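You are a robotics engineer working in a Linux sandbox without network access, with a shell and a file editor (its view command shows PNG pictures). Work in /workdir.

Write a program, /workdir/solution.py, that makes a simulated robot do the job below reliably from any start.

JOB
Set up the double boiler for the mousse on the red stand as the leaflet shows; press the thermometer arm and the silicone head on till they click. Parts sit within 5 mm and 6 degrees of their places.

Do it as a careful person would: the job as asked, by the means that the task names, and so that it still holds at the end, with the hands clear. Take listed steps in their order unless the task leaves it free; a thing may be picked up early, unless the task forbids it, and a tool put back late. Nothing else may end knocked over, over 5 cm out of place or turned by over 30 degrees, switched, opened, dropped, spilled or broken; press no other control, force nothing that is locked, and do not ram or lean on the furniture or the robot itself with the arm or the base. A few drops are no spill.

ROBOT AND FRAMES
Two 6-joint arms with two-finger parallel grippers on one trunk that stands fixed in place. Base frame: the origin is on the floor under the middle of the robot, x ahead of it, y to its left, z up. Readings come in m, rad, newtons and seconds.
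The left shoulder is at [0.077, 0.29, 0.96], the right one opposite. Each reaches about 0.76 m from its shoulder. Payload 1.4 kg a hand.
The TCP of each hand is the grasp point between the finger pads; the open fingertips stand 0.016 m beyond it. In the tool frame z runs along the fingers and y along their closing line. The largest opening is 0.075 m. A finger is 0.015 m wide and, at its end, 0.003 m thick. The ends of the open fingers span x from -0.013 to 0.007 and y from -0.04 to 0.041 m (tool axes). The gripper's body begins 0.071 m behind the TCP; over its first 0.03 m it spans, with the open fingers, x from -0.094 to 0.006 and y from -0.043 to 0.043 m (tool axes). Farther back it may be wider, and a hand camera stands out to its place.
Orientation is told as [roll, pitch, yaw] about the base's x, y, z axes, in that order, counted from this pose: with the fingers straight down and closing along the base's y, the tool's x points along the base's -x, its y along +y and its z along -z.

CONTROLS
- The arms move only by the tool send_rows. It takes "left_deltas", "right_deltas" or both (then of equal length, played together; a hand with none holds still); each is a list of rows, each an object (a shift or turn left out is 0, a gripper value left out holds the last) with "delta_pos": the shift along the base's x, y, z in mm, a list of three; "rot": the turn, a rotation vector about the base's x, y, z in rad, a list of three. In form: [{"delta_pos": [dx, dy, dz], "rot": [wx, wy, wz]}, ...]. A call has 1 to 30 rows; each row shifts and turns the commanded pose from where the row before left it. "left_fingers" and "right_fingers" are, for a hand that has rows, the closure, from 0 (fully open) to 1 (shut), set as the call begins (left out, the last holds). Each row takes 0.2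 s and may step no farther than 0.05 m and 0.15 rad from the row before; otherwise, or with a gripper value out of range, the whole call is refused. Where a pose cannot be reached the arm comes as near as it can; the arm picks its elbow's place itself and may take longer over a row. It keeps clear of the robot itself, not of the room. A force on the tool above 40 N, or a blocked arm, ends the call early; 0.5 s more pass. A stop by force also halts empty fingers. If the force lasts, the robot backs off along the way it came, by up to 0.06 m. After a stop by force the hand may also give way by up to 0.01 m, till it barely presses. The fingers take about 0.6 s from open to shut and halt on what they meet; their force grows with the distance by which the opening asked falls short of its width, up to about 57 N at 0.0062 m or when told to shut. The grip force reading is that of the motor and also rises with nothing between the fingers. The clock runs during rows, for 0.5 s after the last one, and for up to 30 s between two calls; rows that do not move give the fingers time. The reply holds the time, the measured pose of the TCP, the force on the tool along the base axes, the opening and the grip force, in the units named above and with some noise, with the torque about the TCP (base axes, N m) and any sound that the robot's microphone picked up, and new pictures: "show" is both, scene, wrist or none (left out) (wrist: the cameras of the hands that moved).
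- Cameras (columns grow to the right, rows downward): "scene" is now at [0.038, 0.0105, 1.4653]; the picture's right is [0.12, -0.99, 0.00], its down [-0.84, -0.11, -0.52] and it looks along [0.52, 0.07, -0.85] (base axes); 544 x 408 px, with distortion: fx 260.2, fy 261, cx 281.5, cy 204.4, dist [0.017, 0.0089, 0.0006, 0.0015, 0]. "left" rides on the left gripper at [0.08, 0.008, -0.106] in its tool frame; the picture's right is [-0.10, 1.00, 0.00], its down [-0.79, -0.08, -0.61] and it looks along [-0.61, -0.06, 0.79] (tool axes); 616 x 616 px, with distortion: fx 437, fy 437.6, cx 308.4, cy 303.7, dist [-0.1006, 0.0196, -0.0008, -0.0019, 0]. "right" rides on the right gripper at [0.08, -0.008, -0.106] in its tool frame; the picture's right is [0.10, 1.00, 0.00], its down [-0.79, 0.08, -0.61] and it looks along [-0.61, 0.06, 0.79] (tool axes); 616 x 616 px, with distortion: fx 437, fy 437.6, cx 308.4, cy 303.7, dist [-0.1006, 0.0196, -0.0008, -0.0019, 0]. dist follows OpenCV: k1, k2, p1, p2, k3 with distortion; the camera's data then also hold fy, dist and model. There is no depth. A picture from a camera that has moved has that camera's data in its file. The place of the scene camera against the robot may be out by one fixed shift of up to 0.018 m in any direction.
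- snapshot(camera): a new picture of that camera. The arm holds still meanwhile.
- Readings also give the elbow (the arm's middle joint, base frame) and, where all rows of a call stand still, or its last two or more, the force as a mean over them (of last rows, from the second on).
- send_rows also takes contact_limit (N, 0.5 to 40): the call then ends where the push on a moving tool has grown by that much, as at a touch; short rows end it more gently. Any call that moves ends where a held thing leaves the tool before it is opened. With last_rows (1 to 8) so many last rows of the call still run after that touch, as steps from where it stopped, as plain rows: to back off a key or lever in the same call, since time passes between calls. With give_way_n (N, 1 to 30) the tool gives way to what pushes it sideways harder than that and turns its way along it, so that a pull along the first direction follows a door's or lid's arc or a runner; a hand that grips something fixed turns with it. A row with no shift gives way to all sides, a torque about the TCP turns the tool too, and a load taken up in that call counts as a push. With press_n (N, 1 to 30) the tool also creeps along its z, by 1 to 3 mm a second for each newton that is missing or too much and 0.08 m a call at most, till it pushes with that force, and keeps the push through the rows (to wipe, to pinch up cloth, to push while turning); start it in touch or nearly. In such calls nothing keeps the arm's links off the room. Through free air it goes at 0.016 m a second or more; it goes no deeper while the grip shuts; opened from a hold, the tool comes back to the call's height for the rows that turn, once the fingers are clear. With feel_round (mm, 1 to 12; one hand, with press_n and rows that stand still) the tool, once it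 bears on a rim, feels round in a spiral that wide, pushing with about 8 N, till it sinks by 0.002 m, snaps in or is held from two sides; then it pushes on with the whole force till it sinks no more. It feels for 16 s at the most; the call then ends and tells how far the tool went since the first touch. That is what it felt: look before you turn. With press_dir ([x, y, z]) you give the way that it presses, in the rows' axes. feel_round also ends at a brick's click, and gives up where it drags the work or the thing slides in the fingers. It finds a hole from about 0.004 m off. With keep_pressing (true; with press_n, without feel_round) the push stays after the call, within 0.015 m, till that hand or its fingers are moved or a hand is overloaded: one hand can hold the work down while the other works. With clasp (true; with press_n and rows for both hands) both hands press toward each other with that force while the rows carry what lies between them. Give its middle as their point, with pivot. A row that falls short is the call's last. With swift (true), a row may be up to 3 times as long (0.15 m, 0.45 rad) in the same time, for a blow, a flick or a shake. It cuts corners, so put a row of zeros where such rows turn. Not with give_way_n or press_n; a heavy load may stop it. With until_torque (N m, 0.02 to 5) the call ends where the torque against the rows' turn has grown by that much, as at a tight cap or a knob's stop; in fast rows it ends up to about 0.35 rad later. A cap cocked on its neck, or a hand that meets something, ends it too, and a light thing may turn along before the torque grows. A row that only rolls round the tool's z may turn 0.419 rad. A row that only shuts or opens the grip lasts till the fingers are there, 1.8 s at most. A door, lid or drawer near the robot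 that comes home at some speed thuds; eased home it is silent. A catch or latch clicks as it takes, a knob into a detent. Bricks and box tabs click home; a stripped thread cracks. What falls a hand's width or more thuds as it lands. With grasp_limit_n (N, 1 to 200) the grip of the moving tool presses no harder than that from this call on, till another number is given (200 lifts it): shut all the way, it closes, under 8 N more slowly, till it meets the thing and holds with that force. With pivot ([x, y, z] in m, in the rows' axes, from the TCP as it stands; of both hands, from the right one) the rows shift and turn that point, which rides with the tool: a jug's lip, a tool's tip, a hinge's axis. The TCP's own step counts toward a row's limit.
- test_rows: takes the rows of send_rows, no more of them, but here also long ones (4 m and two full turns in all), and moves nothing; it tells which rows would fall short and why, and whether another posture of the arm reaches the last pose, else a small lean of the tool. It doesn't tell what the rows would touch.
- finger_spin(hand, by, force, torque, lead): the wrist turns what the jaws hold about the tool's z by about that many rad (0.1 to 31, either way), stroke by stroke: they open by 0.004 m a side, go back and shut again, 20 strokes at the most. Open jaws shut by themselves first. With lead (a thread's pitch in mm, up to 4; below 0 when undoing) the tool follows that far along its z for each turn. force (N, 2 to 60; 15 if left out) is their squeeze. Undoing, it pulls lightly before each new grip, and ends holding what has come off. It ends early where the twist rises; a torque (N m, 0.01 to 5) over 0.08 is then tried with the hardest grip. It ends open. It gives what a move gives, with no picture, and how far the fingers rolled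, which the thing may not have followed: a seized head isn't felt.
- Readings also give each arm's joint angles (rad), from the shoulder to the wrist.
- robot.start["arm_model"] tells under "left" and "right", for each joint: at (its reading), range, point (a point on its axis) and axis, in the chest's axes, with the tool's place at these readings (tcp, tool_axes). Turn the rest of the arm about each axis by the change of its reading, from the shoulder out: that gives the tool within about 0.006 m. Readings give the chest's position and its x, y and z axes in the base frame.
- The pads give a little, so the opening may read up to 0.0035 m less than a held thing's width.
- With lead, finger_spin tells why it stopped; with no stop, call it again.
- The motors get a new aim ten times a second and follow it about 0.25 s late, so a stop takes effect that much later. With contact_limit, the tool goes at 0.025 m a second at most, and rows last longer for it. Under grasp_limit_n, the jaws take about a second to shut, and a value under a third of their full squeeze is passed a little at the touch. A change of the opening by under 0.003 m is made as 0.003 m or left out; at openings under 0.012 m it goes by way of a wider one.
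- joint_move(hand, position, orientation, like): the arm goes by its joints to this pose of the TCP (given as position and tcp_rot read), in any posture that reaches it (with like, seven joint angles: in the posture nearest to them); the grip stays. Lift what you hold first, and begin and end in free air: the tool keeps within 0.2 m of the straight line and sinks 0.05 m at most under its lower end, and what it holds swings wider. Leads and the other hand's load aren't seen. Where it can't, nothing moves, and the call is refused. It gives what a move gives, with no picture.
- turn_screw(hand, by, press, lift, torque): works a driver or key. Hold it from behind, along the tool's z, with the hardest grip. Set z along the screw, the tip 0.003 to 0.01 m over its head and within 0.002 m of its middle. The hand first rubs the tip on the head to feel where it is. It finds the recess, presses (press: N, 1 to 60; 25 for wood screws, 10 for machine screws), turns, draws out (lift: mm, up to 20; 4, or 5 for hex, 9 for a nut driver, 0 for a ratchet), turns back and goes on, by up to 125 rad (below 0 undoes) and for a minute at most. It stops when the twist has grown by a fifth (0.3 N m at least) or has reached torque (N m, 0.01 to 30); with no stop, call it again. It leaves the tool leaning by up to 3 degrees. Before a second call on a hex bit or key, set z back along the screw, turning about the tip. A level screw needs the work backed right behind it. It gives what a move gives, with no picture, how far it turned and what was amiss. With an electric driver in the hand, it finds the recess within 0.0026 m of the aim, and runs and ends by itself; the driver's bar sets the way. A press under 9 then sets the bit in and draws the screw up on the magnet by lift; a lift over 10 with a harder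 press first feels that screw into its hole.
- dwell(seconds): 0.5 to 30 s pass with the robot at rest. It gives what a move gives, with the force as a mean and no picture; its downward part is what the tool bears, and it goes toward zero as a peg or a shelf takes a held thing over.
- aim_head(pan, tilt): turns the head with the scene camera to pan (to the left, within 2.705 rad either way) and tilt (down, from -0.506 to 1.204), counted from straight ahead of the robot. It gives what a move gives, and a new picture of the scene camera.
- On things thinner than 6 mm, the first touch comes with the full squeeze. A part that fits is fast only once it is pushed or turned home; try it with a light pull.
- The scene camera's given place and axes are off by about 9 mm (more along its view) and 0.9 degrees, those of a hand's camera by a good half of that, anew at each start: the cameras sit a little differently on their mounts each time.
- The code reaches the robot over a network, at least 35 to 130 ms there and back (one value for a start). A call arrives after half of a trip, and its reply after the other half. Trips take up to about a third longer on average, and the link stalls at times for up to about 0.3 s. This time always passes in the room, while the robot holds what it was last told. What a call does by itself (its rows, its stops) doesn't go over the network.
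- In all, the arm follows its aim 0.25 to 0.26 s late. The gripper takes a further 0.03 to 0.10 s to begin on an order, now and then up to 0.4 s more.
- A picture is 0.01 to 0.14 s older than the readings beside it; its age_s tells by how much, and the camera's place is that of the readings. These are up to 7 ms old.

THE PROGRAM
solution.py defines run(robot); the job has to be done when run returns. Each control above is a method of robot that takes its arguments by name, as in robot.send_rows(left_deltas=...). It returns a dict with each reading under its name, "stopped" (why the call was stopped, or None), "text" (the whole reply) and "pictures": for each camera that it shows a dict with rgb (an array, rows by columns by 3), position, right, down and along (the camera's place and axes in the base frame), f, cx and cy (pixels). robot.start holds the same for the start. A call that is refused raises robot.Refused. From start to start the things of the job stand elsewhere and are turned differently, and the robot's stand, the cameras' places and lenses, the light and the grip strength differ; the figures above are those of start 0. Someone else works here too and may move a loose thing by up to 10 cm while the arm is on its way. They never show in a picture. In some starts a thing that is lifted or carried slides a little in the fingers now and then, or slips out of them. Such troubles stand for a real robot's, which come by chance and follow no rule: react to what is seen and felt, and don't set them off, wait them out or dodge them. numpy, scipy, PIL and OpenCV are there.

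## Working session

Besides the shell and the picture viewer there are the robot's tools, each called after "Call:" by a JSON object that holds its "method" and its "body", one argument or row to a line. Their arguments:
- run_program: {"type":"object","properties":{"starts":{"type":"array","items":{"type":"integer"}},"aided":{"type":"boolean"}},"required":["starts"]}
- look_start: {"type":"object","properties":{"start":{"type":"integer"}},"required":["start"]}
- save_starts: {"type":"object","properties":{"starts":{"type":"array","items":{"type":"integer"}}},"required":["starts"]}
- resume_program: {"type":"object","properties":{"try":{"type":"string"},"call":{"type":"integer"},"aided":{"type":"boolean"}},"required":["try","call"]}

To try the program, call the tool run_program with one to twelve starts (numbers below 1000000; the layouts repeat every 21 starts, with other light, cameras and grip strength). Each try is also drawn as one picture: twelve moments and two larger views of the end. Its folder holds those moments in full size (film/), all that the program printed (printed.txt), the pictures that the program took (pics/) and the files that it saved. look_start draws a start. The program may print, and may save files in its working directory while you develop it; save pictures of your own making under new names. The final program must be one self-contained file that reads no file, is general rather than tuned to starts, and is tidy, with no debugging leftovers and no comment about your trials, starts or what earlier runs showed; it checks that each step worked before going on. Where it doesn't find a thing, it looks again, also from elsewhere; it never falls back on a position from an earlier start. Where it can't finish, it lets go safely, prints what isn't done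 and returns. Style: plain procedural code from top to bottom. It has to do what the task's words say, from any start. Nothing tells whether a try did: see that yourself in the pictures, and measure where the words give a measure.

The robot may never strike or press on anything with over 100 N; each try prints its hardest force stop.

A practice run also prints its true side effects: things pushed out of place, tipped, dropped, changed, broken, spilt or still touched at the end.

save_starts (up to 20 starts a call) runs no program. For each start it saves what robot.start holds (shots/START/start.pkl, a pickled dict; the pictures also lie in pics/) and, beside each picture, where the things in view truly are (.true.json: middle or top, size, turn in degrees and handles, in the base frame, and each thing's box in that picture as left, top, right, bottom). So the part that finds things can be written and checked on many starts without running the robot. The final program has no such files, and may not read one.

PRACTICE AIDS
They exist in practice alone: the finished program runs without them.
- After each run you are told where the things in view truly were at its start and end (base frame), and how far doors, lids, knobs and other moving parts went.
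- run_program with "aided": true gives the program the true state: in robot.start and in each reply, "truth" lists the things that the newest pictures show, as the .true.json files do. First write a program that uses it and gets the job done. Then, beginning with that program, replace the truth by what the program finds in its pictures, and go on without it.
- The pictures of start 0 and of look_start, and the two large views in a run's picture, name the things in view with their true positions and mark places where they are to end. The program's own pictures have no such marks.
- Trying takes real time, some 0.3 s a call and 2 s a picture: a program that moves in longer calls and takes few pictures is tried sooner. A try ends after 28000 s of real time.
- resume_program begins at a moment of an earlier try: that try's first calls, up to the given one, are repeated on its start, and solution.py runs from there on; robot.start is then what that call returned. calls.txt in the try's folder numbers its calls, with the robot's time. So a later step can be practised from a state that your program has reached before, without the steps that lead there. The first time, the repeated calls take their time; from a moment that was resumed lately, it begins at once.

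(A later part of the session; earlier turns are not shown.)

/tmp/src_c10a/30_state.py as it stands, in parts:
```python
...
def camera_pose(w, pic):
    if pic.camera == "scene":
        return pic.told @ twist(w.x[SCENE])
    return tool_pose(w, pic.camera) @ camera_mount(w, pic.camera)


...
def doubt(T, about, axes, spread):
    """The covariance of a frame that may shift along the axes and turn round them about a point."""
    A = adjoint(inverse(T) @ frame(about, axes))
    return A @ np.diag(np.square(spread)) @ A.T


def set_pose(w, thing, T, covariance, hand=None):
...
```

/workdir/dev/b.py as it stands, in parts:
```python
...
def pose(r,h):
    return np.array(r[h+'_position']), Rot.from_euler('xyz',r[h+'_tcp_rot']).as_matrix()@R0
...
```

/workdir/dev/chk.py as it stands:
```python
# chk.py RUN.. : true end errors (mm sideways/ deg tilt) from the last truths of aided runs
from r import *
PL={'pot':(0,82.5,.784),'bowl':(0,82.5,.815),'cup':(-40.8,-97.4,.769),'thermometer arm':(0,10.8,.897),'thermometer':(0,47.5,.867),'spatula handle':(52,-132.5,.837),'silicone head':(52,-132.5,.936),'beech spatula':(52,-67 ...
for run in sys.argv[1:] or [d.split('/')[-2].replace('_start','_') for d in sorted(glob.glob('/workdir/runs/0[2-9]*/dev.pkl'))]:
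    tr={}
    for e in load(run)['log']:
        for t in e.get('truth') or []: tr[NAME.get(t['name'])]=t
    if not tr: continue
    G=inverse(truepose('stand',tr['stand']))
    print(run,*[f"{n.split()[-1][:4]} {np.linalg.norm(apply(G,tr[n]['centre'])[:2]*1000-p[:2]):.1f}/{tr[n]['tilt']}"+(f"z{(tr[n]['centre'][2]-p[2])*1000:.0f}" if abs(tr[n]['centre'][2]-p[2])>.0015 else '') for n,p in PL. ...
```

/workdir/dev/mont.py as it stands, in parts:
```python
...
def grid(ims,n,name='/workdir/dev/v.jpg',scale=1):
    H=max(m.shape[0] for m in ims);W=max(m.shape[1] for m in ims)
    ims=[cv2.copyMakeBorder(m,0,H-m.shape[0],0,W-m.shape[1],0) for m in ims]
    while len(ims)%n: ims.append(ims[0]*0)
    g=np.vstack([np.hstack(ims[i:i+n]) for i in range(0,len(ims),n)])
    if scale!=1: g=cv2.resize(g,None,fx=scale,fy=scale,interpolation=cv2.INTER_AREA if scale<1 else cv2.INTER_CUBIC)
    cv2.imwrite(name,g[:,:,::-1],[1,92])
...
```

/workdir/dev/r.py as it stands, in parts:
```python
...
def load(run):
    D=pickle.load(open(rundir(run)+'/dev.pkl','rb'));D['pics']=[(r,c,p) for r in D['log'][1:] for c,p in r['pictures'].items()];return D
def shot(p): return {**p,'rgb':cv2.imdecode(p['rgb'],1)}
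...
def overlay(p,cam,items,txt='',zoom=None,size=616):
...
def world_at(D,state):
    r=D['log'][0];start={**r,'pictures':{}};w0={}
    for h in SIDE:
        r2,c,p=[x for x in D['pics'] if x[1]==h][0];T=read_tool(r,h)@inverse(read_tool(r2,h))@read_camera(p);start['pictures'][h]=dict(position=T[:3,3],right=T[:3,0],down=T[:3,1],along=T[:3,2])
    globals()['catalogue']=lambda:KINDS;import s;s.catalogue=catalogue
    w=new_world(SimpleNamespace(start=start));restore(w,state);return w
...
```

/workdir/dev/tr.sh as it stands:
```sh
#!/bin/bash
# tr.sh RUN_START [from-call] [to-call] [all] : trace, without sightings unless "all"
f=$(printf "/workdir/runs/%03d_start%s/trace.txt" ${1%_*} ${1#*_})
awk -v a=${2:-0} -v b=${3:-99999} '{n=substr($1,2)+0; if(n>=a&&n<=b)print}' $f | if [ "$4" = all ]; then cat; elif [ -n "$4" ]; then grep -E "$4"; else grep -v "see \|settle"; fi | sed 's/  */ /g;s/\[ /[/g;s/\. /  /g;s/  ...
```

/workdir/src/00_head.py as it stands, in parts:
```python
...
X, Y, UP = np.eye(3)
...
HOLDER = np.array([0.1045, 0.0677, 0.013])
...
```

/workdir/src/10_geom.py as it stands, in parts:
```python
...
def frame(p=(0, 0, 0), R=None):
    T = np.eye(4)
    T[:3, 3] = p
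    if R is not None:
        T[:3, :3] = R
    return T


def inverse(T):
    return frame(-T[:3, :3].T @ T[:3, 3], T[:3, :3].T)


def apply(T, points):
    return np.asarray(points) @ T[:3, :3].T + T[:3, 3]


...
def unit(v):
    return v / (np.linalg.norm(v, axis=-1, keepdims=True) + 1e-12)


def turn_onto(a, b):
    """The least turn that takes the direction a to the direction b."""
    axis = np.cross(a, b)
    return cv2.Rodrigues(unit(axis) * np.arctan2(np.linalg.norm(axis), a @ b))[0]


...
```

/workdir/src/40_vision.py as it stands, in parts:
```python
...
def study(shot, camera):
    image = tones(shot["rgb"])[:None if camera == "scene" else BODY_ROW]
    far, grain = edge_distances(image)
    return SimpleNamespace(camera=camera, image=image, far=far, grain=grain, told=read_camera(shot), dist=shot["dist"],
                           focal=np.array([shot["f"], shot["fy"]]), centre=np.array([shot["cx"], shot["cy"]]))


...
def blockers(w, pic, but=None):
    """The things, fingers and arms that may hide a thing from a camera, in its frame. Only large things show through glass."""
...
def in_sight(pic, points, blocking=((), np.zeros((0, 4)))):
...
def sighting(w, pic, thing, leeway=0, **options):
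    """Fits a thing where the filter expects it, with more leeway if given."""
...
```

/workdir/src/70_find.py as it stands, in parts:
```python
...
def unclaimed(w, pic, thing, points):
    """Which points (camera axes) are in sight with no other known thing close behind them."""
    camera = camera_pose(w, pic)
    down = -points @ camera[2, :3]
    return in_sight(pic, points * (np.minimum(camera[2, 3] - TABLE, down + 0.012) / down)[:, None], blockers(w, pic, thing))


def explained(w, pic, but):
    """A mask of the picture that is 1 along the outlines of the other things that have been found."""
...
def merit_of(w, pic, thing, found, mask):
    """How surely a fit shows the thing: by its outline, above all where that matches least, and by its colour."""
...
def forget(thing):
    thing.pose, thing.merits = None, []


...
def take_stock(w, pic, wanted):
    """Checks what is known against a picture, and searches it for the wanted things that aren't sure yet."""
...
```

Call:
{"method": "run_program", "body": {
  "starts": [118,119,120,121,122,123,124,125,126,127,128,108],
  "aided": true
}}

```text
start 118: the program ran to its end; ended at 981 s after 394 calls; force stops 0; side effects: none; picture: runs/039_start118/film.png
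truly, at the start (base frame, m): pot stand middle [0.477, 0.076, 0.821], turned -85.0 degrees; small steel pot middle [0.381, 0.441, 0.776], turned -89.0 degrees; small glass bowl middle [0.677, 0.422, 0.773], turned 10.0 degrees; chocolate chunk middle [0.266, 0.396, 0.748], turned -12.0 degrees; chocolate chunk middle [0.33, -0.057, 0.748], turned 166.0 degrees; chocolate chunk middle [0.329, 0.147, 0.756], turned -110.0 degrees; yolk cup middle [0.292, 0.22, 0.761], turned 23.0 degrees; beech spatula middle [0.452, -0.3, 0.763], turned -91.0 degrees; spatula handle middle [0.457, -0.24, 0.764], turned -91.0 degrees; dial thermometer middle [0.604, -0.19, 0.755], turned -54.0 degrees; silicone head middle [0.393, -0.167, 0.765], turned -91.0 degrees; thermometer arm middle [0.313, 0.006, 0.755], turned -153.0 degrees; chocolate platter middle [0.328, 0.075, 0.744], turned -91.0 degrees; utensil rest middle [0.463, -0.232, 0.793], turned -91.0 degrees
truly, at the end (base frame, m): pot stand middle [0.477, 0.076, 0.821], turned -85.0 degrees; small steel pot middle [0.474, 0.159, 0.786], turned 96.0 degrees; small glass bowl middle [0.472, 0.159, 0.817], turned -68.0 degrees; chocolate chunk middle [0.453, 0.145, 0.796], turned -56.0 degrees; chocolate chunk middle [0.493, 0.147, 0.798], turned -116.0 degrees; chocolate chunk middle [0.469, 0.181, 0.797], turned -86.0 degrees; yolk cup middle [0.443, -0.024, 0.769], turned -10.0 degrees; beech spatula middle [0.534, 0.012, 0.863], turned -87.0 degrees; spatula handle middle [0.539, -0.052, 0.837], turned -85.0 degrees; dial thermometer middle [0.473, 0.122, 0.867], turned 26.0 degrees; silicone head middle [0.54, -0.052, 0.936], turned -82.0 degrees; thermometer arm middle [0.476, 0.087, 0.897], turned -85.0 degrees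; door lever middle [0.139, 0.622, 1.021], turned to -0.0 degrees (shut 0.0, open 40.0); utensil rest middle [0.464, -0.232, 0.793], turned -92.0 degrees
truly, parts that move: door lever turns from 0 (shut) to 40 (open) degrees: -0 at the start, -0 to -0 on the way, -0 at the end
the cup slipped out of the fingers
The double boiler is set up.

start 119: the program ran to its end; ended at 910 s after 395 calls; force stops 0; side effects: none; picture: runs/039_start119/film.png
truly, at the start (base frame, m): pot stand middle [0.56, 0.085, 0.821], turned -83.0 degrees; small steel pot middle [0.42, 0.489, 0.776], turned -44.0 degrees; small glass bowl middle [0.697, 0.44, 0.773], turned -127.0 degrees; chocolate chunk middle [0.554, 0.313, 0.748], turned -34.0 degrees; chocolate chunk middle [0.349, 0.23, 0.748], turned 175.0 degrees; chocolate chunk middle [0.338, 0.05, 0.755], turned 32.0 degrees; yolk cup middle [0.351, 0.301, 0.761], turned 40.0 degrees; beech spatula middle [0.466, -0.292, 0.763], turned -97.0 degrees; spatula handle middle [0.471, -0.237, 0.764], turned -109.0 degrees; dial thermometer middle [0.588, -0.266, 0.758], turned 98.0 degrees; silicone head middle [0.411, -0.155, 0.765], turned -93.0 degrees; thermometer arm middle [0.374, -0.057, 0.747], turned -40.0 degrees; chocolate platter middle [0.373, 0.1, 0.744], turned -90.0 degrees; utensil rest middle [0.48, -0.222, 0.793], turned -93.0 degrees; door lever middle [0.189, 0.622, 1.021], turned to -0.0 degrees (shut 0.0, open 40.0)
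truly, at the end (base frame, m): pot stand middle [0.56, 0.085, 0.821], turned -83.0 degrees; small steel pot middle [0.551, 0.168, 0.784], turned -84.0 degrees; small glass bowl middle [0.55, 0.168, 0.815], turned 174.0 degrees; chocolate chunk middle [0.547, 0.192, 0.795], turned -83.0 degrees; chocolate chunk middle [0.533, 0.155, 0.795], turned -54.0 degrees; chocolate chunk middle [0.572, 0.16, 0.795], turned 156.0 degrees; yolk cup middle [0.531, -0.016, 0.769], turned -35.0 degrees; beech spatula middle [0.62, 0.025, 0.863], turned -81.0 degrees; spatula handle middle [0.627, -0.041, 0.837], turned -84.0 degrees; dial thermometer middle [0.555, 0.132, 0.867], turned -62.0 degrees; silicone head middle [0.627, -0.04, 0.936], turned -86.0 degrees; thermometer arm middle [0.559, 0.096, 0.897], turned -83.0 degrees; door lever middle [0.189, 0.622, 1.021], turned to -0.0 degrees (shut 0.0, open 40.0); utensil rest middle [0.48, -0.222, 0.793], turned -93.0 degrees
truly, parts that move: door lever turns from 0 (shut) to 40 (open) degrees: -0 at the start, -0 to -0 on the way, -0 at the end
The double boiler is set up.

start 120: the program ran to its end; ended at 1065 s after 459 calls; force stops 0; side effects: none; picture: runs/039_start120/film.png
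truly, at the start (base frame, m): pot stand middle [0.488, 0.102, 0.821], turned -80.0 degrees; small steel pot middle [0.353, 0.436, 0.776], turned 59.0 degrees; small glass bowl middle [0.61, 0.451, 0.773], turned -148.0 degrees; chocolate chunk middle [0.299, -0.077, 0.748], turned 9.0 degrees; chocolate chunk middle [0.31, 0.171, 0.756], turned -141.0 degrees; chocolate chunk middle [0.287, 0.003, 0.752], turned 26.0 degrees; yolk cup middle [0.315, 0.271, 0.761], turned 110.0 degrees; beech spatula middle [0.434, -0.318, 0.763], turned -92.0 degrees; spatula handle middle [0.441, -0.258, 0.764], turned -92.0 degrees; dial thermometer middle [0.585, -0.268, 0.755], turned 115.0 degrees; silicone head middle [0.378, -0.184, 0.765], turned -92.0 degrees; thermometer arm middle [0.458, -0.177, 0.755], turned 106.0 degrees; chocolate platter middle [0.323, 0.1, 0.744], turned -90.0 degrees; utensil rest middle [0.447, -0.25, 0.793], turned -92.0 degrees
truly, at the end (base frame, m): pot stand middle [0.488, 0.102, 0.821], turned -80.0 degrees; small steel pot middle [0.475, 0.185, 0.784], turned -79.0 degrees; small glass bowl middle [0.474, 0.185, 0.815], turned -152.0 degrees; chocolate chunk middle [0.497, 0.175, 0.795], turned 70.0 degrees; chocolate chunk middle [0.469, 0.207, 0.795], turned -170.0 degrees; chocolate chunk middle [0.456, 0.169, 0.795], turned 129.0 degrees; yolk cup middle [0.465, -0.001, 0.769], turned 84.0 degrees; beech spatula middle [0.552, 0.045, 0.863], turned -77.0 degrees; spatula handle middle [0.563, -0.019, 0.837], turned -78.0 degrees; dial thermometer middle [0.48, 0.148, 0.867], turned -128.0 degrees; silicone head middle [0.563, -0.019, 0.936], turned -78.0 degrees; thermometer arm middle [0.486, 0.113, 0.897], turned -80.0 degrees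; door lever middle [0.139, 0.622, 1.021], turned to -0.0 degrees (shut 0.0, open 40.0); utensil rest middle [0.447, -0.25, 0.793], turned -92.0 degrees
truly, parts that move: door lever turns from 0 (shut) to 40 (open) degrees: -0 at the start, -0 to -0 on the way, -0 at the end
the thermometer lies differently
The double boiler is set up.

start 121: the program ran to its end; ended at 1143 s after 492 calls; force stops 0; side effects: none; picture: runs/039_start121/film.png
truly, at the start (base frame, m): pot stand middle [0.423, 0.142, 0.821], turned -90.0 degrees; small steel pot middle [0.294, 0.532, 0.776], turned 50.0 degrees; small glass bowl middle [0.553, 0.46, 0.773], turned 94.0 degrees; chocolate chunk middle [0.543, 0.23, 0.748], turned 77.0 degrees; chocolate chunk middle [0.282, 0.169, 0.756], turned 178.0 degrees; chocolate chunk middle [0.234, 0.199, 0.756], turned 138.0 degrees; yolk cup middle [0.257, 0.287, 0.761], turned -96.0 degrees; beech spatula middle [0.401, -0.268, 0.763], turned -85.0 degrees; spatula handle middle [0.4, -0.208, 0.764], turned -85.0 degrees; dial thermometer middle [0.52, -0.2, 0.765], turned -43.0 degrees; silicone head middle [0.329, -0.142, 0.765], turned -85.0 degrees; thermometer arm middle [0.23, -0.135, 0.747], turned -89.0 degrees; chocolate platter middle [0.256, 0.144, 0.744], turned -85.0 degrees; utensil rest middle [0.405, -0.199, 0.793], turned -85.0 degrees; double boiler leaflet middle [0.677, 0.15, 0.873], turned -90.0 degrees
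truly, at the end (base frame, m): pot stand middle [0.423, 0.142, 0.821], turned -90.0 degrees; small steel pot middle [0.422, 0.224, 0.784], turned -91.0 degrees; small glass bowl middle [0.423, 0.225, 0.815], turned 13.0 degrees; chocolate chunk middle [0.442, 0.213, 0.795], turned 59.0 degrees; chocolate chunk middle [0.423, 0.247, 0.795], turned 179.0 degrees; chocolate chunk middle [0.404, 0.213, 0.795], turned -61.0 degrees; yolk cup middle [0.382, 0.044, 0.769], turned -91.0 degrees; beech spatula middle [0.475, 0.074, 0.863], turned -88.0 degrees; spatula handle middle [0.475, 0.01, 0.837], turned -87.0 degrees; dial thermometer middle [0.422, 0.189, 0.867], turned -46.0 degrees; silicone head middle [0.475, 0.011, 0.936], turned -88.0 degrees; thermometer arm middle [0.423, 0.153, 0.897], turned -90.0 degrees; utensil rest middle [0.409, -0.198, 0.793], turned -85.0 degrees
truly, parts that move: door lever turns from 0 (shut) to 40 (open) degrees: -0 at the start, -0 to -0 on the way, -0 at the end
the fingers did not get hold of the chunk 3
the thermometer is not where it was
The double boiler is set up.

start 122: the program ran to its end; ended at 1027 s after 480 calls; force stops 0; side effects: none; picture: runs/039_start122/film.png
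truly, at the start (base frame, m): pot stand middle [0.544, -0.018, 0.821], turned -86.0 degrees; small steel pot middle [0.478, 0.304, 0.776], turned 177.0 degrees; small glass bowl middle [0.696, 0.362, 0.773], turned 171.0 degrees; chocolate chunk middle [0.347, 0.085, 0.756], turned -164.0 degrees; chocolate chunk middle [0.385, -0.051, 0.756], turned 175.0 degrees; chocolate chunk middle [0.315, -0.018, 0.748], turned -3.0 degrees; yolk cup middle [0.375, 0.152, 0.761], turned -81.0 degrees; beech spatula middle [0.552, -0.411, 0.763], turned -90.0 degrees; spatula handle middle [0.556, -0.351, 0.764], turned -90.0 degrees; dial thermometer middle [0.696, -0.327, 0.759], turned 5.0 degrees; silicone head middle [0.49, -0.279, 0.765], turned -90.0 degrees; thermometer arm middle [0.405, -0.345, 0.747], turned -88.0 degrees; chocolate platter middle [0.373, 0.0, 0.744], turned -90.0 degrees; utensil rest middle [0.562, -0.343, 0.793], turned -90.0 degrees
truly, at the end (base frame, m): pot stand middle [0.544, -0.018, 0.821], turned -86.0 degrees; small steel pot middle [0.537, 0.065, 0.784], turned 93.0 degrees; small glass bowl middle [0.537, 0.065, 0.815], turned 175.0 degrees; chocolate chunk middle [0.521, 0.05, 0.795], turned -54.0 degrees; chocolate chunk middle [0.558, 0.055, 0.795], turned 153.0 degrees; chocolate chunk middle [0.536, 0.087, 0.795], turned 2.0 degrees; yolk cup middle [0.509, -0.118, 0.769], turned -100.0 degrees; beech spatula middle [0.601, -0.081, 0.863], turned -89.0 degrees; spatula handle middle [0.606, -0.147, 0.837], turned -86.0 degrees; dial thermometer middle [0.541, 0.029, 0.867], turned 128.0 degrees; silicone head middle [0.606, -0.147, 0.936], turned -84.0 degrees; thermometer arm middle [0.544, -0.007, 0.897], turned -86.0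 degrees; door lever middle [0.189, 0.522, 1.021], turned to -0.0 degrees (shut 0.0, open 40.0); utensil rest middle [0.562, -0.342, 0.793], turned -90.0 degrees
truly, parts that move: door lever turns from 0 (shut) to 40 (open) degrees: -0 at the start, -0 to -0 on the way, -0 at the end
the bowl slipped out of the fingers
The double boiler is set up.

start 123: the program ran to its end; ended at 985 s after 447 calls; force stops 0; side effects: none; picture: runs/039_start123/film.png
truly, at the start (base frame, m): pot stand middle [0.447, 0.129, 0.821], turned -94.0 degrees; small steel pot middle [0.317, 0.453, 0.776], turned 178.0 degrees; small glass bowl middle [0.564, 0.429, 0.773], turned 25.0 degrees; chocolate chunk middle [0.247, -0.081, 0.748], turned -150.0 degrees; chocolate chunk middle [0.238, 0.121, 0.753], turned 97.0 degrees; chocolate chunk middle [0.304, -0.031, 0.748], turned -71.0 degrees; yolk cup middle [0.257, 0.293, 0.761], turned 32.0 degrees; beech spatula middle [0.357, -0.297, 0.763], turned -90.0 degrees; spatula handle middle [0.36, -0.237, 0.764], turned -90.0 degrees; dial thermometer middle [0.418, -0.134, 0.755], turned -14.0 degrees; silicone head middle [0.294, -0.166, 0.765], turned -90.0 degrees; thermometer arm middle [0.654, -0.16, 0.747], turned 158.0 degrees; chocolate platter middle [0.279, 0.123, 0.744], turned -96.0 degrees; utensil rest middle [0.366, -0.228, 0.793], turned -90.0 degrees; double boiler leaflet middle [0.677, 0.1, 0.873], turned -90.0 degrees
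truly, at the end (base frame, m): pot stand middle [0.447, 0.128, 0.821], turned -94.0 degrees; small steel pot middle [0.452, 0.213, 0.784], turned 85.0 degrees; small glass bowl middle [0.453, 0.212, 0.815], turned 7.0 degrees; chocolate chunk middle [0.433, 0.201, 0.795], turned -65.0 degrees; chocolate chunk middle [0.456, 0.234, 0.795], turned -6.0 degrees; chocolate chunk middle [0.474, 0.2, 0.795], turned -35.0 degrees; yolk cup middle [0.399, 0.036, 0.769], turned -130.0 degrees; beech spatula middle [0.494, 0.059, 0.863], turned -97.0 degrees; spatula handle middle [0.49, -0.006, 0.837], turned -92.0 degrees; dial thermometer middle [0.45, 0.176, 0.867], turned 145.0 degrees; silicone head middle [0.49, -0.006, 0.936], turned -92.0 degrees; thermometer arm middle [0.448, 0.14, 0.897], turned -94.0 degrees; utensil rest middle [0.366, -0.228, 0.793], turned -90.0 degrees; door lever middle [0.089, 0.622, 1.021], turned to -0.0 degrees (shut 0.0, open 40.0)
truly, parts that move: door lever turns from 0 (shut) to 40 (open) degrees: -0 at the start, -0 to -0 on the way, -0 at the end
The double boiler is set up.

start 124: the program ran to its end; ended at 606 s after 152 calls; force stops 0; side effects: none; picture: runs/039_start124/film.png
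truly, at the start (base frame, m): pot stand middle [0.525, 0.042, 0.821], turned -89.0 degrees; small steel pot middle [0.401, 0.39, 0.776], turned -135.0 degrees; small glass bowl middle [0.666, 0.365, 0.773], turned -87.0 degrees; chocolate chunk middle [0.389, -0.113, 0.748], turned -178.0 degrees; chocolate chunk middle [0.336, -0.13, 0.748], turned -166.0 degrees; chocolate chunk middle [0.319, 0.147, 0.748], turned -149.0 degrees; yolk cup middle [0.377, 0.223, 0.761], turned 122.0 degrees; beech spatula middle [0.473, -0.338, 0.763], turned -90.0 degrees; spatula handle middle [0.477, -0.278, 0.764], turned -90.0 degrees; dial thermometer middle [0.591, -0.202, 0.808], turned -90.0 degrees; silicone head middle [0.411, -0.207, 0.765], turned -90.0 degrees; thermometer arm middle [0.503, -0.407, 0.747], turned -166.0 degrees; chocolate platter middle [0.38, 0.07, 0.744], turned -90.0 degrees; utensil rest middle [0.483, -0.27, 0.793], turned -90.0 degrees; door lever middle [0.189, 0.572, 1.021], turned to -0.0 degrees (shut 0.0, open 40.0)
truly, at the end (base frame, m): pot stand middle [0.525, 0.042, 0.821], turned -89.0 degrees; small steel pot middle [0.401, 0.39, 0.776], turned -135.0 degrees; small glass bowl middle [0.666, 0.365, 0.773], turned -87.0 degrees; chocolate chunk middle [0.389, -0.113, 0.748], turned -178.0 degrees; chocolate chunk middle [0.336, -0.13, 0.748], turned -166.0 degrees; chocolate chunk middle [0.319, 0.147, 0.748], turned -149.0 degrees; yolk cup middle [0.377, 0.223, 0.761], turned 122.0 degrees; beech spatula middle [0.473, -0.338, 0.763], turned -90.0 degrees; spatula handle middle [0.477, -0.278, 0.764], turned -90.0 degrees; dial thermometer middle [0.591, -0.202, 0.808], turned -90.0 degrees; silicone head middle [0.411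, -0.207, 0.765], turned -90.0 degrees; thermometer arm middle [0.503, -0.407, 0.747], turned -166.0 degrees; door lever middle [0.189, 0.572, 1.021], turned to -0.0 degrees (shut 0.0, open 40.0); utensil rest middle [0.483, -0.27, 0.793], turned -90.0 degrees
truly, parts that move: door lever turns from 0 (shut) to 40 (open) degrees: -0 at the start, -0 to -0 on the way, -0 at the end; door turns from 0 (shut) to 100 (open) degrees: 0 at the start, 0 to 0 on the way, 0 at the end
not to be seen: thermometer
Not done: pot, bowl, chunk 1, chunk 2, chunk 3, cup, thermometer arm, thermometer, spatula handle, silicone head, beech spatula

start 125: the program ran to its end; ended at 1023 s after 458 calls; force stops 0; side effects: none; picture: runs/039_start125/film.png
truly, at the start (base frame, m): pot stand middle [0.521, 0.091, 0.821], turned -89.0 degrees; small steel pot middle [0.401, 0.394, 0.776], turned -99.0 degrees; small glass bowl middle [0.669, 0.401, 0.773], turned -12.0 degrees; chocolate chunk middle [0.383, -0.041, 0.754], turned -112.0 degrees; chocolate chunk middle [0.373, -0.095, 0.748], turned 168.0 degrees; chocolate chunk middle [0.314, -0.001, 0.748], turned 63.0 degrees; yolk cup middle [0.355, 0.199, 0.761], turned -154.0 degrees; beech spatula middle [0.506, -0.307, 0.763], turned -88.0 degrees; spatula handle middle [0.507, -0.247, 0.764], turned -88.0 degrees; dial thermometer middle [0.703, -0.338, 0.797], turned 153.0 degrees; silicone head middle [0.438, -0.179, 0.765], turned -88.0 degrees; thermometer arm middle [0.536, -0.175, 0.755], turned -178.0 degrees; chocolate platter middle [0.379, 0.057, 0.744], turned -92.0 degrees; utensil rest middle [0.513, -0.239, 0.793], turned -88.0 degrees
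truly, at the end (base frame, m): pot stand middle [0.521, 0.091, 0.821], turned -89.0 degrees; small steel pot middle [0.52, 0.174, 0.784], turned 90.0 degrees; small glass bowl middle [0.519, 0.174, 0.815], turned -18.0 degrees; chocolate chunk middle [0.54, 0.164, 0.795], turned -29.0 degrees; chocolate chunk middle [0.499, 0.162, 0.795], turned -59.0 degrees; chocolate chunk middle [0.52, 0.197, 0.795], turned -1.0 degrees; yolk cup middle [0.482, -0.007, 0.769], turned -179.0 degrees; beech spatula middle [0.574, 0.024, 0.863], turned -92.0 degrees; spatula handle middle [0.575, -0.04, 0.837], turned -91.0 degrees; dial thermometer middle [0.52, 0.139, 0.867], turned -55.0 degrees; silicone head middle [0.576, -0.04, 0.936], turned -91.0 degrees; thermometer arm middle [0.521, 0.102, 0.897], turned -89.0 degrees; door lever middle [0.189, 0.572, 1.021], turned to -0.0 degrees (shut 0.0, open 40.0); utensil rest middle [0.513, -0.239, 0.793], turned -88.0 degrees
truly, parts that move: door lever turns from 0 (shut) to 40 (open) degrees: -0 at the start, -0 to -0 on the way, -0 at the end
the thermometer slipped out of the fingers
The double boiler is set up.

start 126: the program ran to its end; ended at 1095 s after 523 calls; force stops 0; side effects: none; picture: runs/039_start126/film.png
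truly, at the start (base frame, m): pot stand middle [0.584, 0.036, 0.821], turned -89.0 degrees; small steel pot middle [0.444, 0.349, 0.776], turned 135.0 degrees; small glass bowl middle [0.71, 0.372, 0.773], turned -86.0 degrees; chocolate chunk middle [0.367, -0.037, 0.748], turned -179.0 degrees; chocolate chunk middle [0.378, 0.022, 0.752], turned 34.0 degrees; chocolate chunk middle [0.422, -0.107, 0.752], turned -161.0 degrees; yolk cup middle [0.424, 0.135, 0.761], turned -91.0 degrees; beech spatula middle [0.545, -0.397, 0.763], turned -94.0 degrees; spatula handle middle [0.553, -0.337, 0.764], turned -94.0 degrees; dial thermometer middle [0.603, -0.191, 0.758], turned -176.0 degrees; silicone head middle [0.492, -0.262, 0.765], turned -94.0 degrees; thermometer arm middle [0.413, -0.154, 0.747], turned -180.0 degrees; chocolate platter middle [0.423, 0.0, 0.744], turned -90.0 degrees; utensil rest middle [0.56, -0.329, 0.793], turned -94.0 degrees
truly, at the end (base frame, m): pot stand middle [0.584, 0.036, 0.821], turned -89.0 degrees; small steel pot middle [0.582, 0.12, 0.784], turned 90.0 degrees; small glass bowl middle [0.582, 0.12, 0.815], turned -94.0 degrees; chocolate chunk middle [0.606, 0.107, 0.795], turned 154.0 degrees; chocolate chunk middle [0.564, 0.107, 0.795], turned -151.0 degrees; chocolate chunk middle [0.583, 0.141, 0.795], turned -180.0 degrees; yolk cup middle [0.543, -0.062, 0.769], turned -113.0 degrees; beech spatula middle [0.637, -0.031, 0.863], turned -87.0 degrees; spatula handle middle [0.637, -0.096, 0.837], turned -89.0 degrees; dial thermometer middle [0.583, 0.083, 0.867], turned 179.0 degrees; silicone head middle [0.637, -0.096, 0.936], turned -87.0 degrees; thermometer arm middle [0.584, 0.047, 0.897], turned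 -90.0 degrees; door lever middle [0.239, 0.522, 1.021], turned to -0.0 degrees (shut 0.0, open 40.0); utensil rest middle [0.56, -0.329, 0.793], turned -94.0 degrees
truly, parts that move: door lever turns from 0 (shut) to 40 (open) degrees: -0 at the start, -0 to -0 on the way, -0 at the end
The double boiler is set up.

start 127: the program ran to its end; ended at 969 s after 422 calls; force stops 0; side effects: none; picture: runs/039_start127/film.png
truly, at the start (base frame, m): pot stand middle [0.466, -0.052, 0.821], turned -91.0 degrees; small steel pot middle [0.364, 0.303, 0.776], turned 79.0 degrees; small glass bowl middle [0.582, 0.264, 0.773], turned -170.0 degrees; chocolate chunk middle [0.32, -0.027, 0.756], turned -162.0 degrees; chocolate chunk middle [0.311, 0.055, 0.752], turned -115.0 degrees; chocolate chunk middle [0.33, -0.189, 0.748], turned 83.0 degrees; yolk cup middle [0.316, 0.132, 0.761], turned 33.0 degrees; beech spatula middle [0.413, -0.462, 0.763], turned -84.0 degrees; spatula handle middle [0.41, -0.402, 0.764], turned -84.0 degrees; dial thermometer middle [0.543, -0.322, 0.755], turned -178.0 degrees; silicone head middle [0.337, -0.339, 0.765], turned -84.0 degrees; thermometer arm middle [0.434, -0.328, 0.755], turned -174.0 degrees; chocolate platter middle [0.323, -0.05, 0.744], turned -90.0 degrees; utensil rest middle [0.415, -0.393, 0.793], turned -84.0 degrees; door lever middle [0.139, 0.472, 1.021], turned to -0.0 degrees (shut 0.0, open 40.0)
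truly, at the end (base frame, m): pot stand middle [0.466, -0.052, 0.821], turned -91.0 degrees; small steel pot middle [0.467, 0.033, 0.784], turned -91.0 degrees; small glass bowl middle [0.467, 0.032, 0.815], turned 174.0 degrees; chocolate chunk middle [0.486, 0.019, 0.795], turned -122.0 degrees; chocolate chunk middle [0.447, 0.021, 0.795], turned 29.0 degrees; chocolate chunk middle [0.468, 0.054, 0.795], turned 88.0 degrees; yolk cup middle [0.424, -0.148, 0.769], turned -42.0 degrees; beech spatula middle [0.517, -0.119, 0.863], turned -92.0 degrees; spatula handle middle [0.516, -0.185, 0.837], turned -91.0 degrees; dial thermometer middle [0.467, -0.004, 0.867], turned 179.0 degrees; silicone head middle [0.516, -0.185, 0.936], turned -89.0 degrees; thermometer arm middle [0.466, -0.041, 0.897], turned -91.0 degrees; door lever middle [0.139, 0.472, 1.021], turned to -0.0 degrees (shut 0.0, open 40.0); utensil rest middle [0.415, -0.393, 0.793], turned -84.0 degrees
truly, parts that move: door lever turns from 0 (shut) to 40 (open) degrees: -0 at the start, -0 to -0 on the way, -0 at the end
the chunk 3 lies differently
The double boiler is set up.

start 128: the program ran to its end; ended at 934 s after 425 calls; force stops 0; side effects: none; picture: runs/039_start128/film.png
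truly, at the start (base frame, m): pot stand middle [0.472, -0.023, 0.821], turned -91.0 degrees; small steel pot middle [0.321, 0.339, 0.776], turned 77.0 degrees; small glass bowl middle [0.719, 0.347, 0.773], turned -140.0 degrees; chocolate chunk middle [0.32, -0.16, 0.748], turned -144.0 degrees; chocolate chunk middle [0.31, 0.037, 0.756], turned -100.0 degrees; chocolate chunk middle [0.289, -0.047, 0.753], turned 15.0 degrees; yolk cup middle [0.307, 0.159, 0.761], turned 128.0 degrees; beech spatula middle [0.417, -0.402, 0.763], turned -91.0 degrees; spatula handle middle [0.422, -0.342, 0.764], turned -91.0 degrees; dial thermometer middle [0.466, -0.252, 0.755], turned 140.0 degrees; silicone head middle [0.357, -0.27, 0.765], turned -91.0 degrees; chocolate platter middle [0.321, -0.009, 0.744], turned -79.0 degrees; utensil rest middle [0.428, -0.334, 0.793], turned -91.0 degrees; double boiler leaflet middle [0.733, -0.028, 0.873], turned -91.0 degrees
truly, at the end (base frame, m): pot stand middle [0.472, -0.023, 0.821], turned -91.0 degrees; small steel pot middle [0.473, 0.062, 0.784], turned -90.0 degrees; small glass bowl middle [0.472, 0.062, 0.815], turned -145.0 degrees; chocolate chunk middle [0.472, 0.084, 0.795], turned 179.0 degrees; chocolate chunk middle [0.494, 0.048, 0.795], turned -31.0 degrees; chocolate chunk middle [0.452, 0.05, 0.795], turned 119.0 degrees; yolk cup middle [0.429, -0.12, 0.769], turned 91.0 degrees; beech spatula middle [0.523, -0.091, 0.863], turned -93.0 degrees; spatula handle middle [0.522, -0.155, 0.837], turned -89.0 degrees; dial thermometer middle [0.472, 0.026, 0.867], turned 165.0 degrees; silicone head middle [0.522, -0.155, 0.936], turned -88.0 degrees; thermometer arm middle [0.471, -0.011, 0.897],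 turned -90.0 degrees; door lever middle [0.139, 0.522, 1.021], turned to -0.0 degrees (shut 0.0, open 40.0); utensil rest middle [0.428, -0.334, 0.793], turned -91.0 degrees
truly, parts that move: door lever turns from 0 (shut) to 40 (open) degrees: -0 at the start, -0 to -0 on the way, -0 at the end
the bowl is not where it was
the thermometer arm slipped out of the fingers
The double boiler is set up.

start 108: the program ran to its end; ended at 1230 s after 575 calls; force stops 0; side effects: none; picture: runs/039_start108/film.png
truly, at the start (base frame, m): pot stand middle [0.523, 0.042, 0.821], turned -90.0 degrees; small steel pot middle [0.4, 0.393, 0.776], turned -95.0 degrees; small glass bowl middle [0.623, 0.362, 0.773], turned -90.0 degrees; chocolate chunk middle [0.398, -0.113, 0.748], turned -21.0 degrees; chocolate chunk middle [0.644, 0.126, 0.748], turned -89.0 degrees; chocolate chunk middle [0.332, 0.074, 0.753], turned 61.0 degrees; yolk cup middle [0.365, 0.211, 0.761], turned -98.0 degrees; beech spatula middle [0.506, -0.359, 0.763], turned -84.0 degrees; spatula handle middle [0.504, -0.299, 0.764], turned -84.0 degrees; dial thermometer middle [0.526, -0.239, 0.759], turned 77.0 degrees; silicone head middle [0.431, -0.235, 0.765], turned -84.0 degrees; thermometer arm middle [0.33, -0.239, 0.747], turned -88.0 degrees; chocolate platter middle [0.373, 0.05, 0.744], turned -90.0 degrees; utensil rest middle [0.509, -0.29, 0.793], turned -84.0 degrees
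truly, at the end (base frame, m): pot stand middle [0.523, 0.042, 0.821], turned -90.0 degrees; small steel pot middle [0.521, 0.124, 0.784], turned -91.0 degrees; small glass bowl middle [0.521, 0.124, 0.815], turned -94.0 degrees; chocolate chunk middle [0.544, 0.113, 0.795], turned -31.0 degrees; chocolate chunk middle [0.524, 0.148, 0.795], turned 90.0 degrees; chocolate chunk middle [0.504, 0.113, 0.795], turned -151.0 degrees; yolk cup middle [0.482, -0.055, 0.769], turned -135.0 degrees; beech spatula middle [0.716, -0.112, 0.837], turned -91.0 degrees; spatula handle middle [0.574, -0.091, 0.837], turned -90.0 degrees; dial thermometer middle [0.523, 0.09, 0.867], turned 132.0 degrees; silicone head middle [0.575, -0.091, 0.936], turned -88.0 degrees; thermometer arm middle [0.523, 0.053, 0.897], turned -90.0 degrees; door lever middle [0.189, 0.572, 1.021], turned to -0.0 degrees (shut 0.0, open 40.0); utensil rest middle [0.509, -0.29, 0.793], turned -84.0 degrees
truly, parts that move: door lever turns from 0 (shut) to 40 (open) degrees: -0 at the start, -0 to -0 on the way, -0 at the end
the pot is not where it was
the spatula handle slipped out of the fingers
the beech spatula slipped out of the fingers
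the beech spatula is not to be seen
the beech spatula is not to be seen
the beech spatula is not to be seen
the beech spatula is not to be seen
the beech spatula could not be put in its place
Not done: beech spatula
```

```bash
cd /workdir/dev; python3 chk.py 39_118 39_119 39_120 39_121 39_122 39_123 39_125 39_126 39_127 39_128 | cut -c1-200; W=150 ./tr.sh 39_124 0 600 'FOUND thermometer [a-z]|FOUND th.* rest|SETBACK' | grep -v " arm" | head -20;  grep "FOUND rest" ../runs/039_start124/trace.txt | head -3; grep "see .* thermometer m" ../runs/039_start124/trace.txt | awk '{m=substr($7,2)+0; if (m>b[$5]) {b[$5]=m; l[$5]=$5" "$7" "$8" "$9" "$10}} END{for (k in l) print l[k]}' | sort -t' ' -k1.2n | tr '\n' '|' | cut -c1-2000
```

```text
39_118 pot 4.3/2z2 bowl 2.3/2z2 cup 1.9/0 arm 0.2/0 ther 1.3/0 hand 1.5/0 head 0.6/1 spat 1.5/0
39_119 pot 1.5/0 bowl 1.1/0 cup 0.7/0 arm 0.4/0 ther 0.8/0 hand 1.1/0 head 0.8/0 spat 0.7/0
39_120 pot 2.2/0 bowl 1.8/0 cup 0.3/0 arm 0.4/0 ther 0.8/0 hand 0.9/0 head 0.9/0 spat 1.2/0
39_121 pot 1.1/0 bowl 0.5/0 cup 0.6/0 arm 0.2/0 ther 1.1/0 hand 0.5/0 head 1.5/1 spat 0.5/0
39_122 pot 1.4/0 bowl 1.4/0 cup 1.1/0 arm 0.8/0 ther 0.5/0 hand 1.0/0 head 1.0/0 spat 0.8/0
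39_123 pot 2.8/0 bowl 1.7/0 cup 2.4/0 arm 1.3/0 ther 0.7/0 hand 1.8/0 head 1.8/0 spat 2.0/0
39_125 pot 0.7/0 bowl 0.8/0 cup 0.1/0 arm 0.3/0 ther 0.5/0 hand 0.6/0 head 0.9/1 spat 0.5/0
39_126 pot 1.6/0 bowl 1.6/0 cup 1.9/0 arm 0.3/0 ther 0.5/0 hand 1.4/0 head 1.4/1 spat 0.5/0
39_127 pot 2.6/0 bowl 1.6/0 cup 0.8/0 arm 0.3/0 ther 0.5/0 hand 0.5/0 head 0.5/0 spat 1.4/0
39_128 pot 2.6/0 bowl 2.9/0 cup 0.6/0 arm 1.7/0 ther 1.7/0 hand 1.4/0 head 1.4/0 spat 0.4/0
[27 p10] FOUND th left 10 [239 379.5 750.6] [0.76] tilt 80
[43 p18] FOUND th left 18 [213.2 367.3 750.8] [0.58] tilt 80
[47 p20] FOUND th left 20 [241.1 374.1 751.7] [0.58] tilt 76
[49 p21] FOUND th left 21 [240.5 308 750.9] [0.69] tilt 80
[54 p23] FOUND th scene 23 [231.4 -399.2 751 ] [] tilt 80
[56 p24] FOUND th right 24 [206.1 -104.2 750.9] [0.65] tilt 80
[68 p30] FOUND th right 30 [242 64.3 750.9] [0.62] tilt 78
[70 p31] FOUND th right 31 [233.9 34 750.8] [0.66] tilt 81
[72 p32] FOUND th left 32 [234.4 -34.1 751.1] [0.68] tilt 79
[74 p33] FOUND th right 33 [195 67.2 751 ] [0.63] tilt 81
[78 p35] FOUND th left 35 [240.3 24.3 751.3] [0.61] tilt 80
[80 p36] FOUND th right 36 [209.4 85.1 751.3] [0.69] tilt 81
[82 p37] FOUND th left 37 [234.1 -211.4 751 ] [0.66] tilt 80
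[87 p39] FOUND th scene 39 [244 270.3 751 ] [] tilt 80
[89 p40] FOUND th left 40 [218.5 364.1 750.8] [0.6] tilt 83
[91 p41] FOUND th left 41 [240.6 306.8 750.9] [0.64] tilt 82
[103 p47] FOUND th right 47 [235.6 68 750.9] [0.62] tilt 79
[105 p48] FOUND th left 48 [241.7 -11.2 750.6] [0.58] tilt 82
[107 p49] FOUND th right 49 [209.5 45.7 751.2] [0.68] tilt 80
[111 p51] FOUND th left 51 [218.4 3.6 751 ] [0.59] tilt 82
[5 t10 p0] FOUND rest scene 0 [ 491.1 -289.2  793.5] [0.89] tilt 0
l9 m0.82 w0.10 s1 sh0.50|l10 m0.76 w0.75 s3 sh1.00|l11 m0.73 w0.43 s2 sh0.64|l12 m0.96 w0.70 s0 sh0.41|r13 m0.76 w0.50 s0 sh1.00|r14 m0.83 w0.32 s0 sh0.66|r15 m0.84 w0.57 s2 sh0.49|r16 m0.57 w0.29 s2 sh0.45|r17 m0.93 w0.12 s1 sh0.49|l18 m0.64 w0.49 s1 sh1.00|l19 m0.71 w0.00 s5 sh0.39|l20 m0.96 w0.22 s1 sh0.46|l21 m0.82 w0.27 s0 sh0.57|l22 m0.73 w0.72 s1 sh1.00|s23 m0.64 w0.41 s0 sh1.00|r24 m0.97 w0.45 s0 sh0.47|l25 m0.99 w0.44 s1 sh0.50|l26 m0.65 w0.00 s1 sh0.59|l27 m0.71 w0.55 s1 sh0.45|l28 m0.87 w0.56 s2 sh0.44|l29 m0.63 w0.26 s0 sh1.00|r30 m0.93 w0.71 s1 sh0.52|r31 m0.67 w0.65 s1 sh1.00|l32 m0.68 w0.67 s0 sh1.00|r33 m0.70 w0.27 s0 sh0.80|l34 m0.92 w0.38 s0 sh0.56|l35 m0.99 w0.57 s1 sh0.46|r36 m0.74 w0.61 s0 sh1.00|l37 m0.79 w0.07 s5 sh0.52|r38 m0.62 w0.35 s1 sh1.00|s39 m0.66 w0.67 s0 sh1.00|l40 m0.68 w0.49 s1 sh0.95|l41 m0.67 w0.60 s1 sh1.00|l42 m0.64 w0.36 s4 sh0.81|l43 m0.58 w0.32 s1 sh1.00|l44 m0.91 w0.42 s0 sh0.43|l45 m0.88 w0.33 s2 sh0.46|l46 m0.72 w0.36 s3 sh0.63|r47 m0.68 w0.59 s1 sh0.62|l48 m0.63 w0.31 s1 sh0.87|r49 m0.74 w0.58 s2 sh1.00|l50 m0.66 w0.35 s0 sh1.00|l51 m0.66 w0.27 s1 sh0.55|r52 m0.90 w0.47 s1 sh0.56|l53 m0.59 w0.33 s4 sh1.00|s54 m0.65 w0.55 s0 sh1.00|l55 m0.63 w0.50 s1 sh0.93|l56 m0.65 w0.35 s0 sh0.92|l57 m0.59 w0.54 s1 sh1.00|l58 m0.89 w0.11 s0 sh0.49|l59 m0.78 w0.36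 s2 sh0.67|r60 m0.76 w0.23 s1 sh0.46|r61 m0.93 w0.30 s0 sh0.48|r62 m0.72 w0.67 s1 sh0.58|r63 m0.92 w0.77 s1 sh0.50|l64 m0.87 w0.36 s0 sh0.47|l65 m0.73 w0.70 s1 sh1.00|l66 m0.97 w0.32 s0 sh0.47|l67 m0.68 w0.60 s8 sh1.00|l68 m0.57 w0.49 s1 sh1.00|l69 m0.75 w0.74 s0 sh1.00|l70 m0.69 w0.63 s4 sh0.54|
```

```bash
cd /workdir/dev; cat > q18.py <<'EOF'
# holder guess in logged pictures
from r import *
D=load(sys.argv[1]);ims=[];n='thermometer'
for i,(r,c,p) in enumerate(D['pics'][:int(sys.argv[2])]):
    if c=='scene' or 'state' not in r or r['state']['things']['rest'][0] is None or i<9: continue
    w=world_at(D,r['state']);t=w.things[n];forget(t);T=w.things['rest'].pose@frame(HOLDER);s=shot(p)
    pic=SimpleNamespace(camera=c,image=np.zeros((458,616)),dist=s['dist'],focal=np.array([s['f'],s['fy']]),centre=np.array([s['cx'],s['cy']]))
    if not in_sight(pic,apply(inverse(camera_pose(w,pic))@T,[[0,0,.11]])).all(): continue
    pic=study(s,c);take_stock(w,pic,[]);T=w.things['rest'].pose@frame(HOLDER);shape=t.kind;middle=apply(T,shape.middle);eye=camera_pose(w,pic)[:3,3];tilt=.004/shape.radius
    set_pose(w,t,T,doubt(T, middle, np.eye(3), [0.003, 0.003, 0.0007, tilt, tilt, 0.005 / shape.radius])+doubt(T, middle, turn_onto(UP, unit(eye - middle)), [0, 0, 0.004, 0, 0, 0]))
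    f=sighting(w,pic,t,least=.01)
    if f:
        core=apply(f.T,shape.core)
        print(i,c,(middle*1000).round(),f'd{np.linalg.norm(eye-middle):.2f} share {f.share:.2f} m{f.match:.2f} w{f.weakest:.2f} s{f.surprise:.0f} coreseen {in_sight(pic,core,blockers(w,pic,t)).mean():.2f} free {unclaimed(w,pic,t,core).mean():.2f} merit {merit_of(w,pic,t,f,explained(w,pic,t)):.2f}')
        ims.append(overlay(p,c,[(n,f.T,1)],str(i),zoom=0,size=240))
grid(ims[:10],5)
EOF
python3 q18.py 39_124 71
```

```text
13 right [ 588. -211.  810.] d0.45 share 0.17 m0.89 w0.83 s0 coreseen 0.11 free 0.10 merit 0.18
15 right [ 586. -213.  809.] d0.33 share 0.49 m0.82 w0.75 s0 coreseen 0.94 free 0.79 merit 0.75
16 right [ 585. -213.  809.] d0.30 share 0.37 m0.91 w0.87 s1 coreseen 0.70 free 0.69 merit 0.68
62 right [ 584. -213.  809.] d0.30 share 0.25 m0.90 w0.83 s1 coreseen 0.17 free 0.17 merit 0.12
63 right [ 584. -213.  809.] d0.32 share 0.37 m0.96 w0.95 s1 coreseen 0.87 free 0.86 merit 0.92
```

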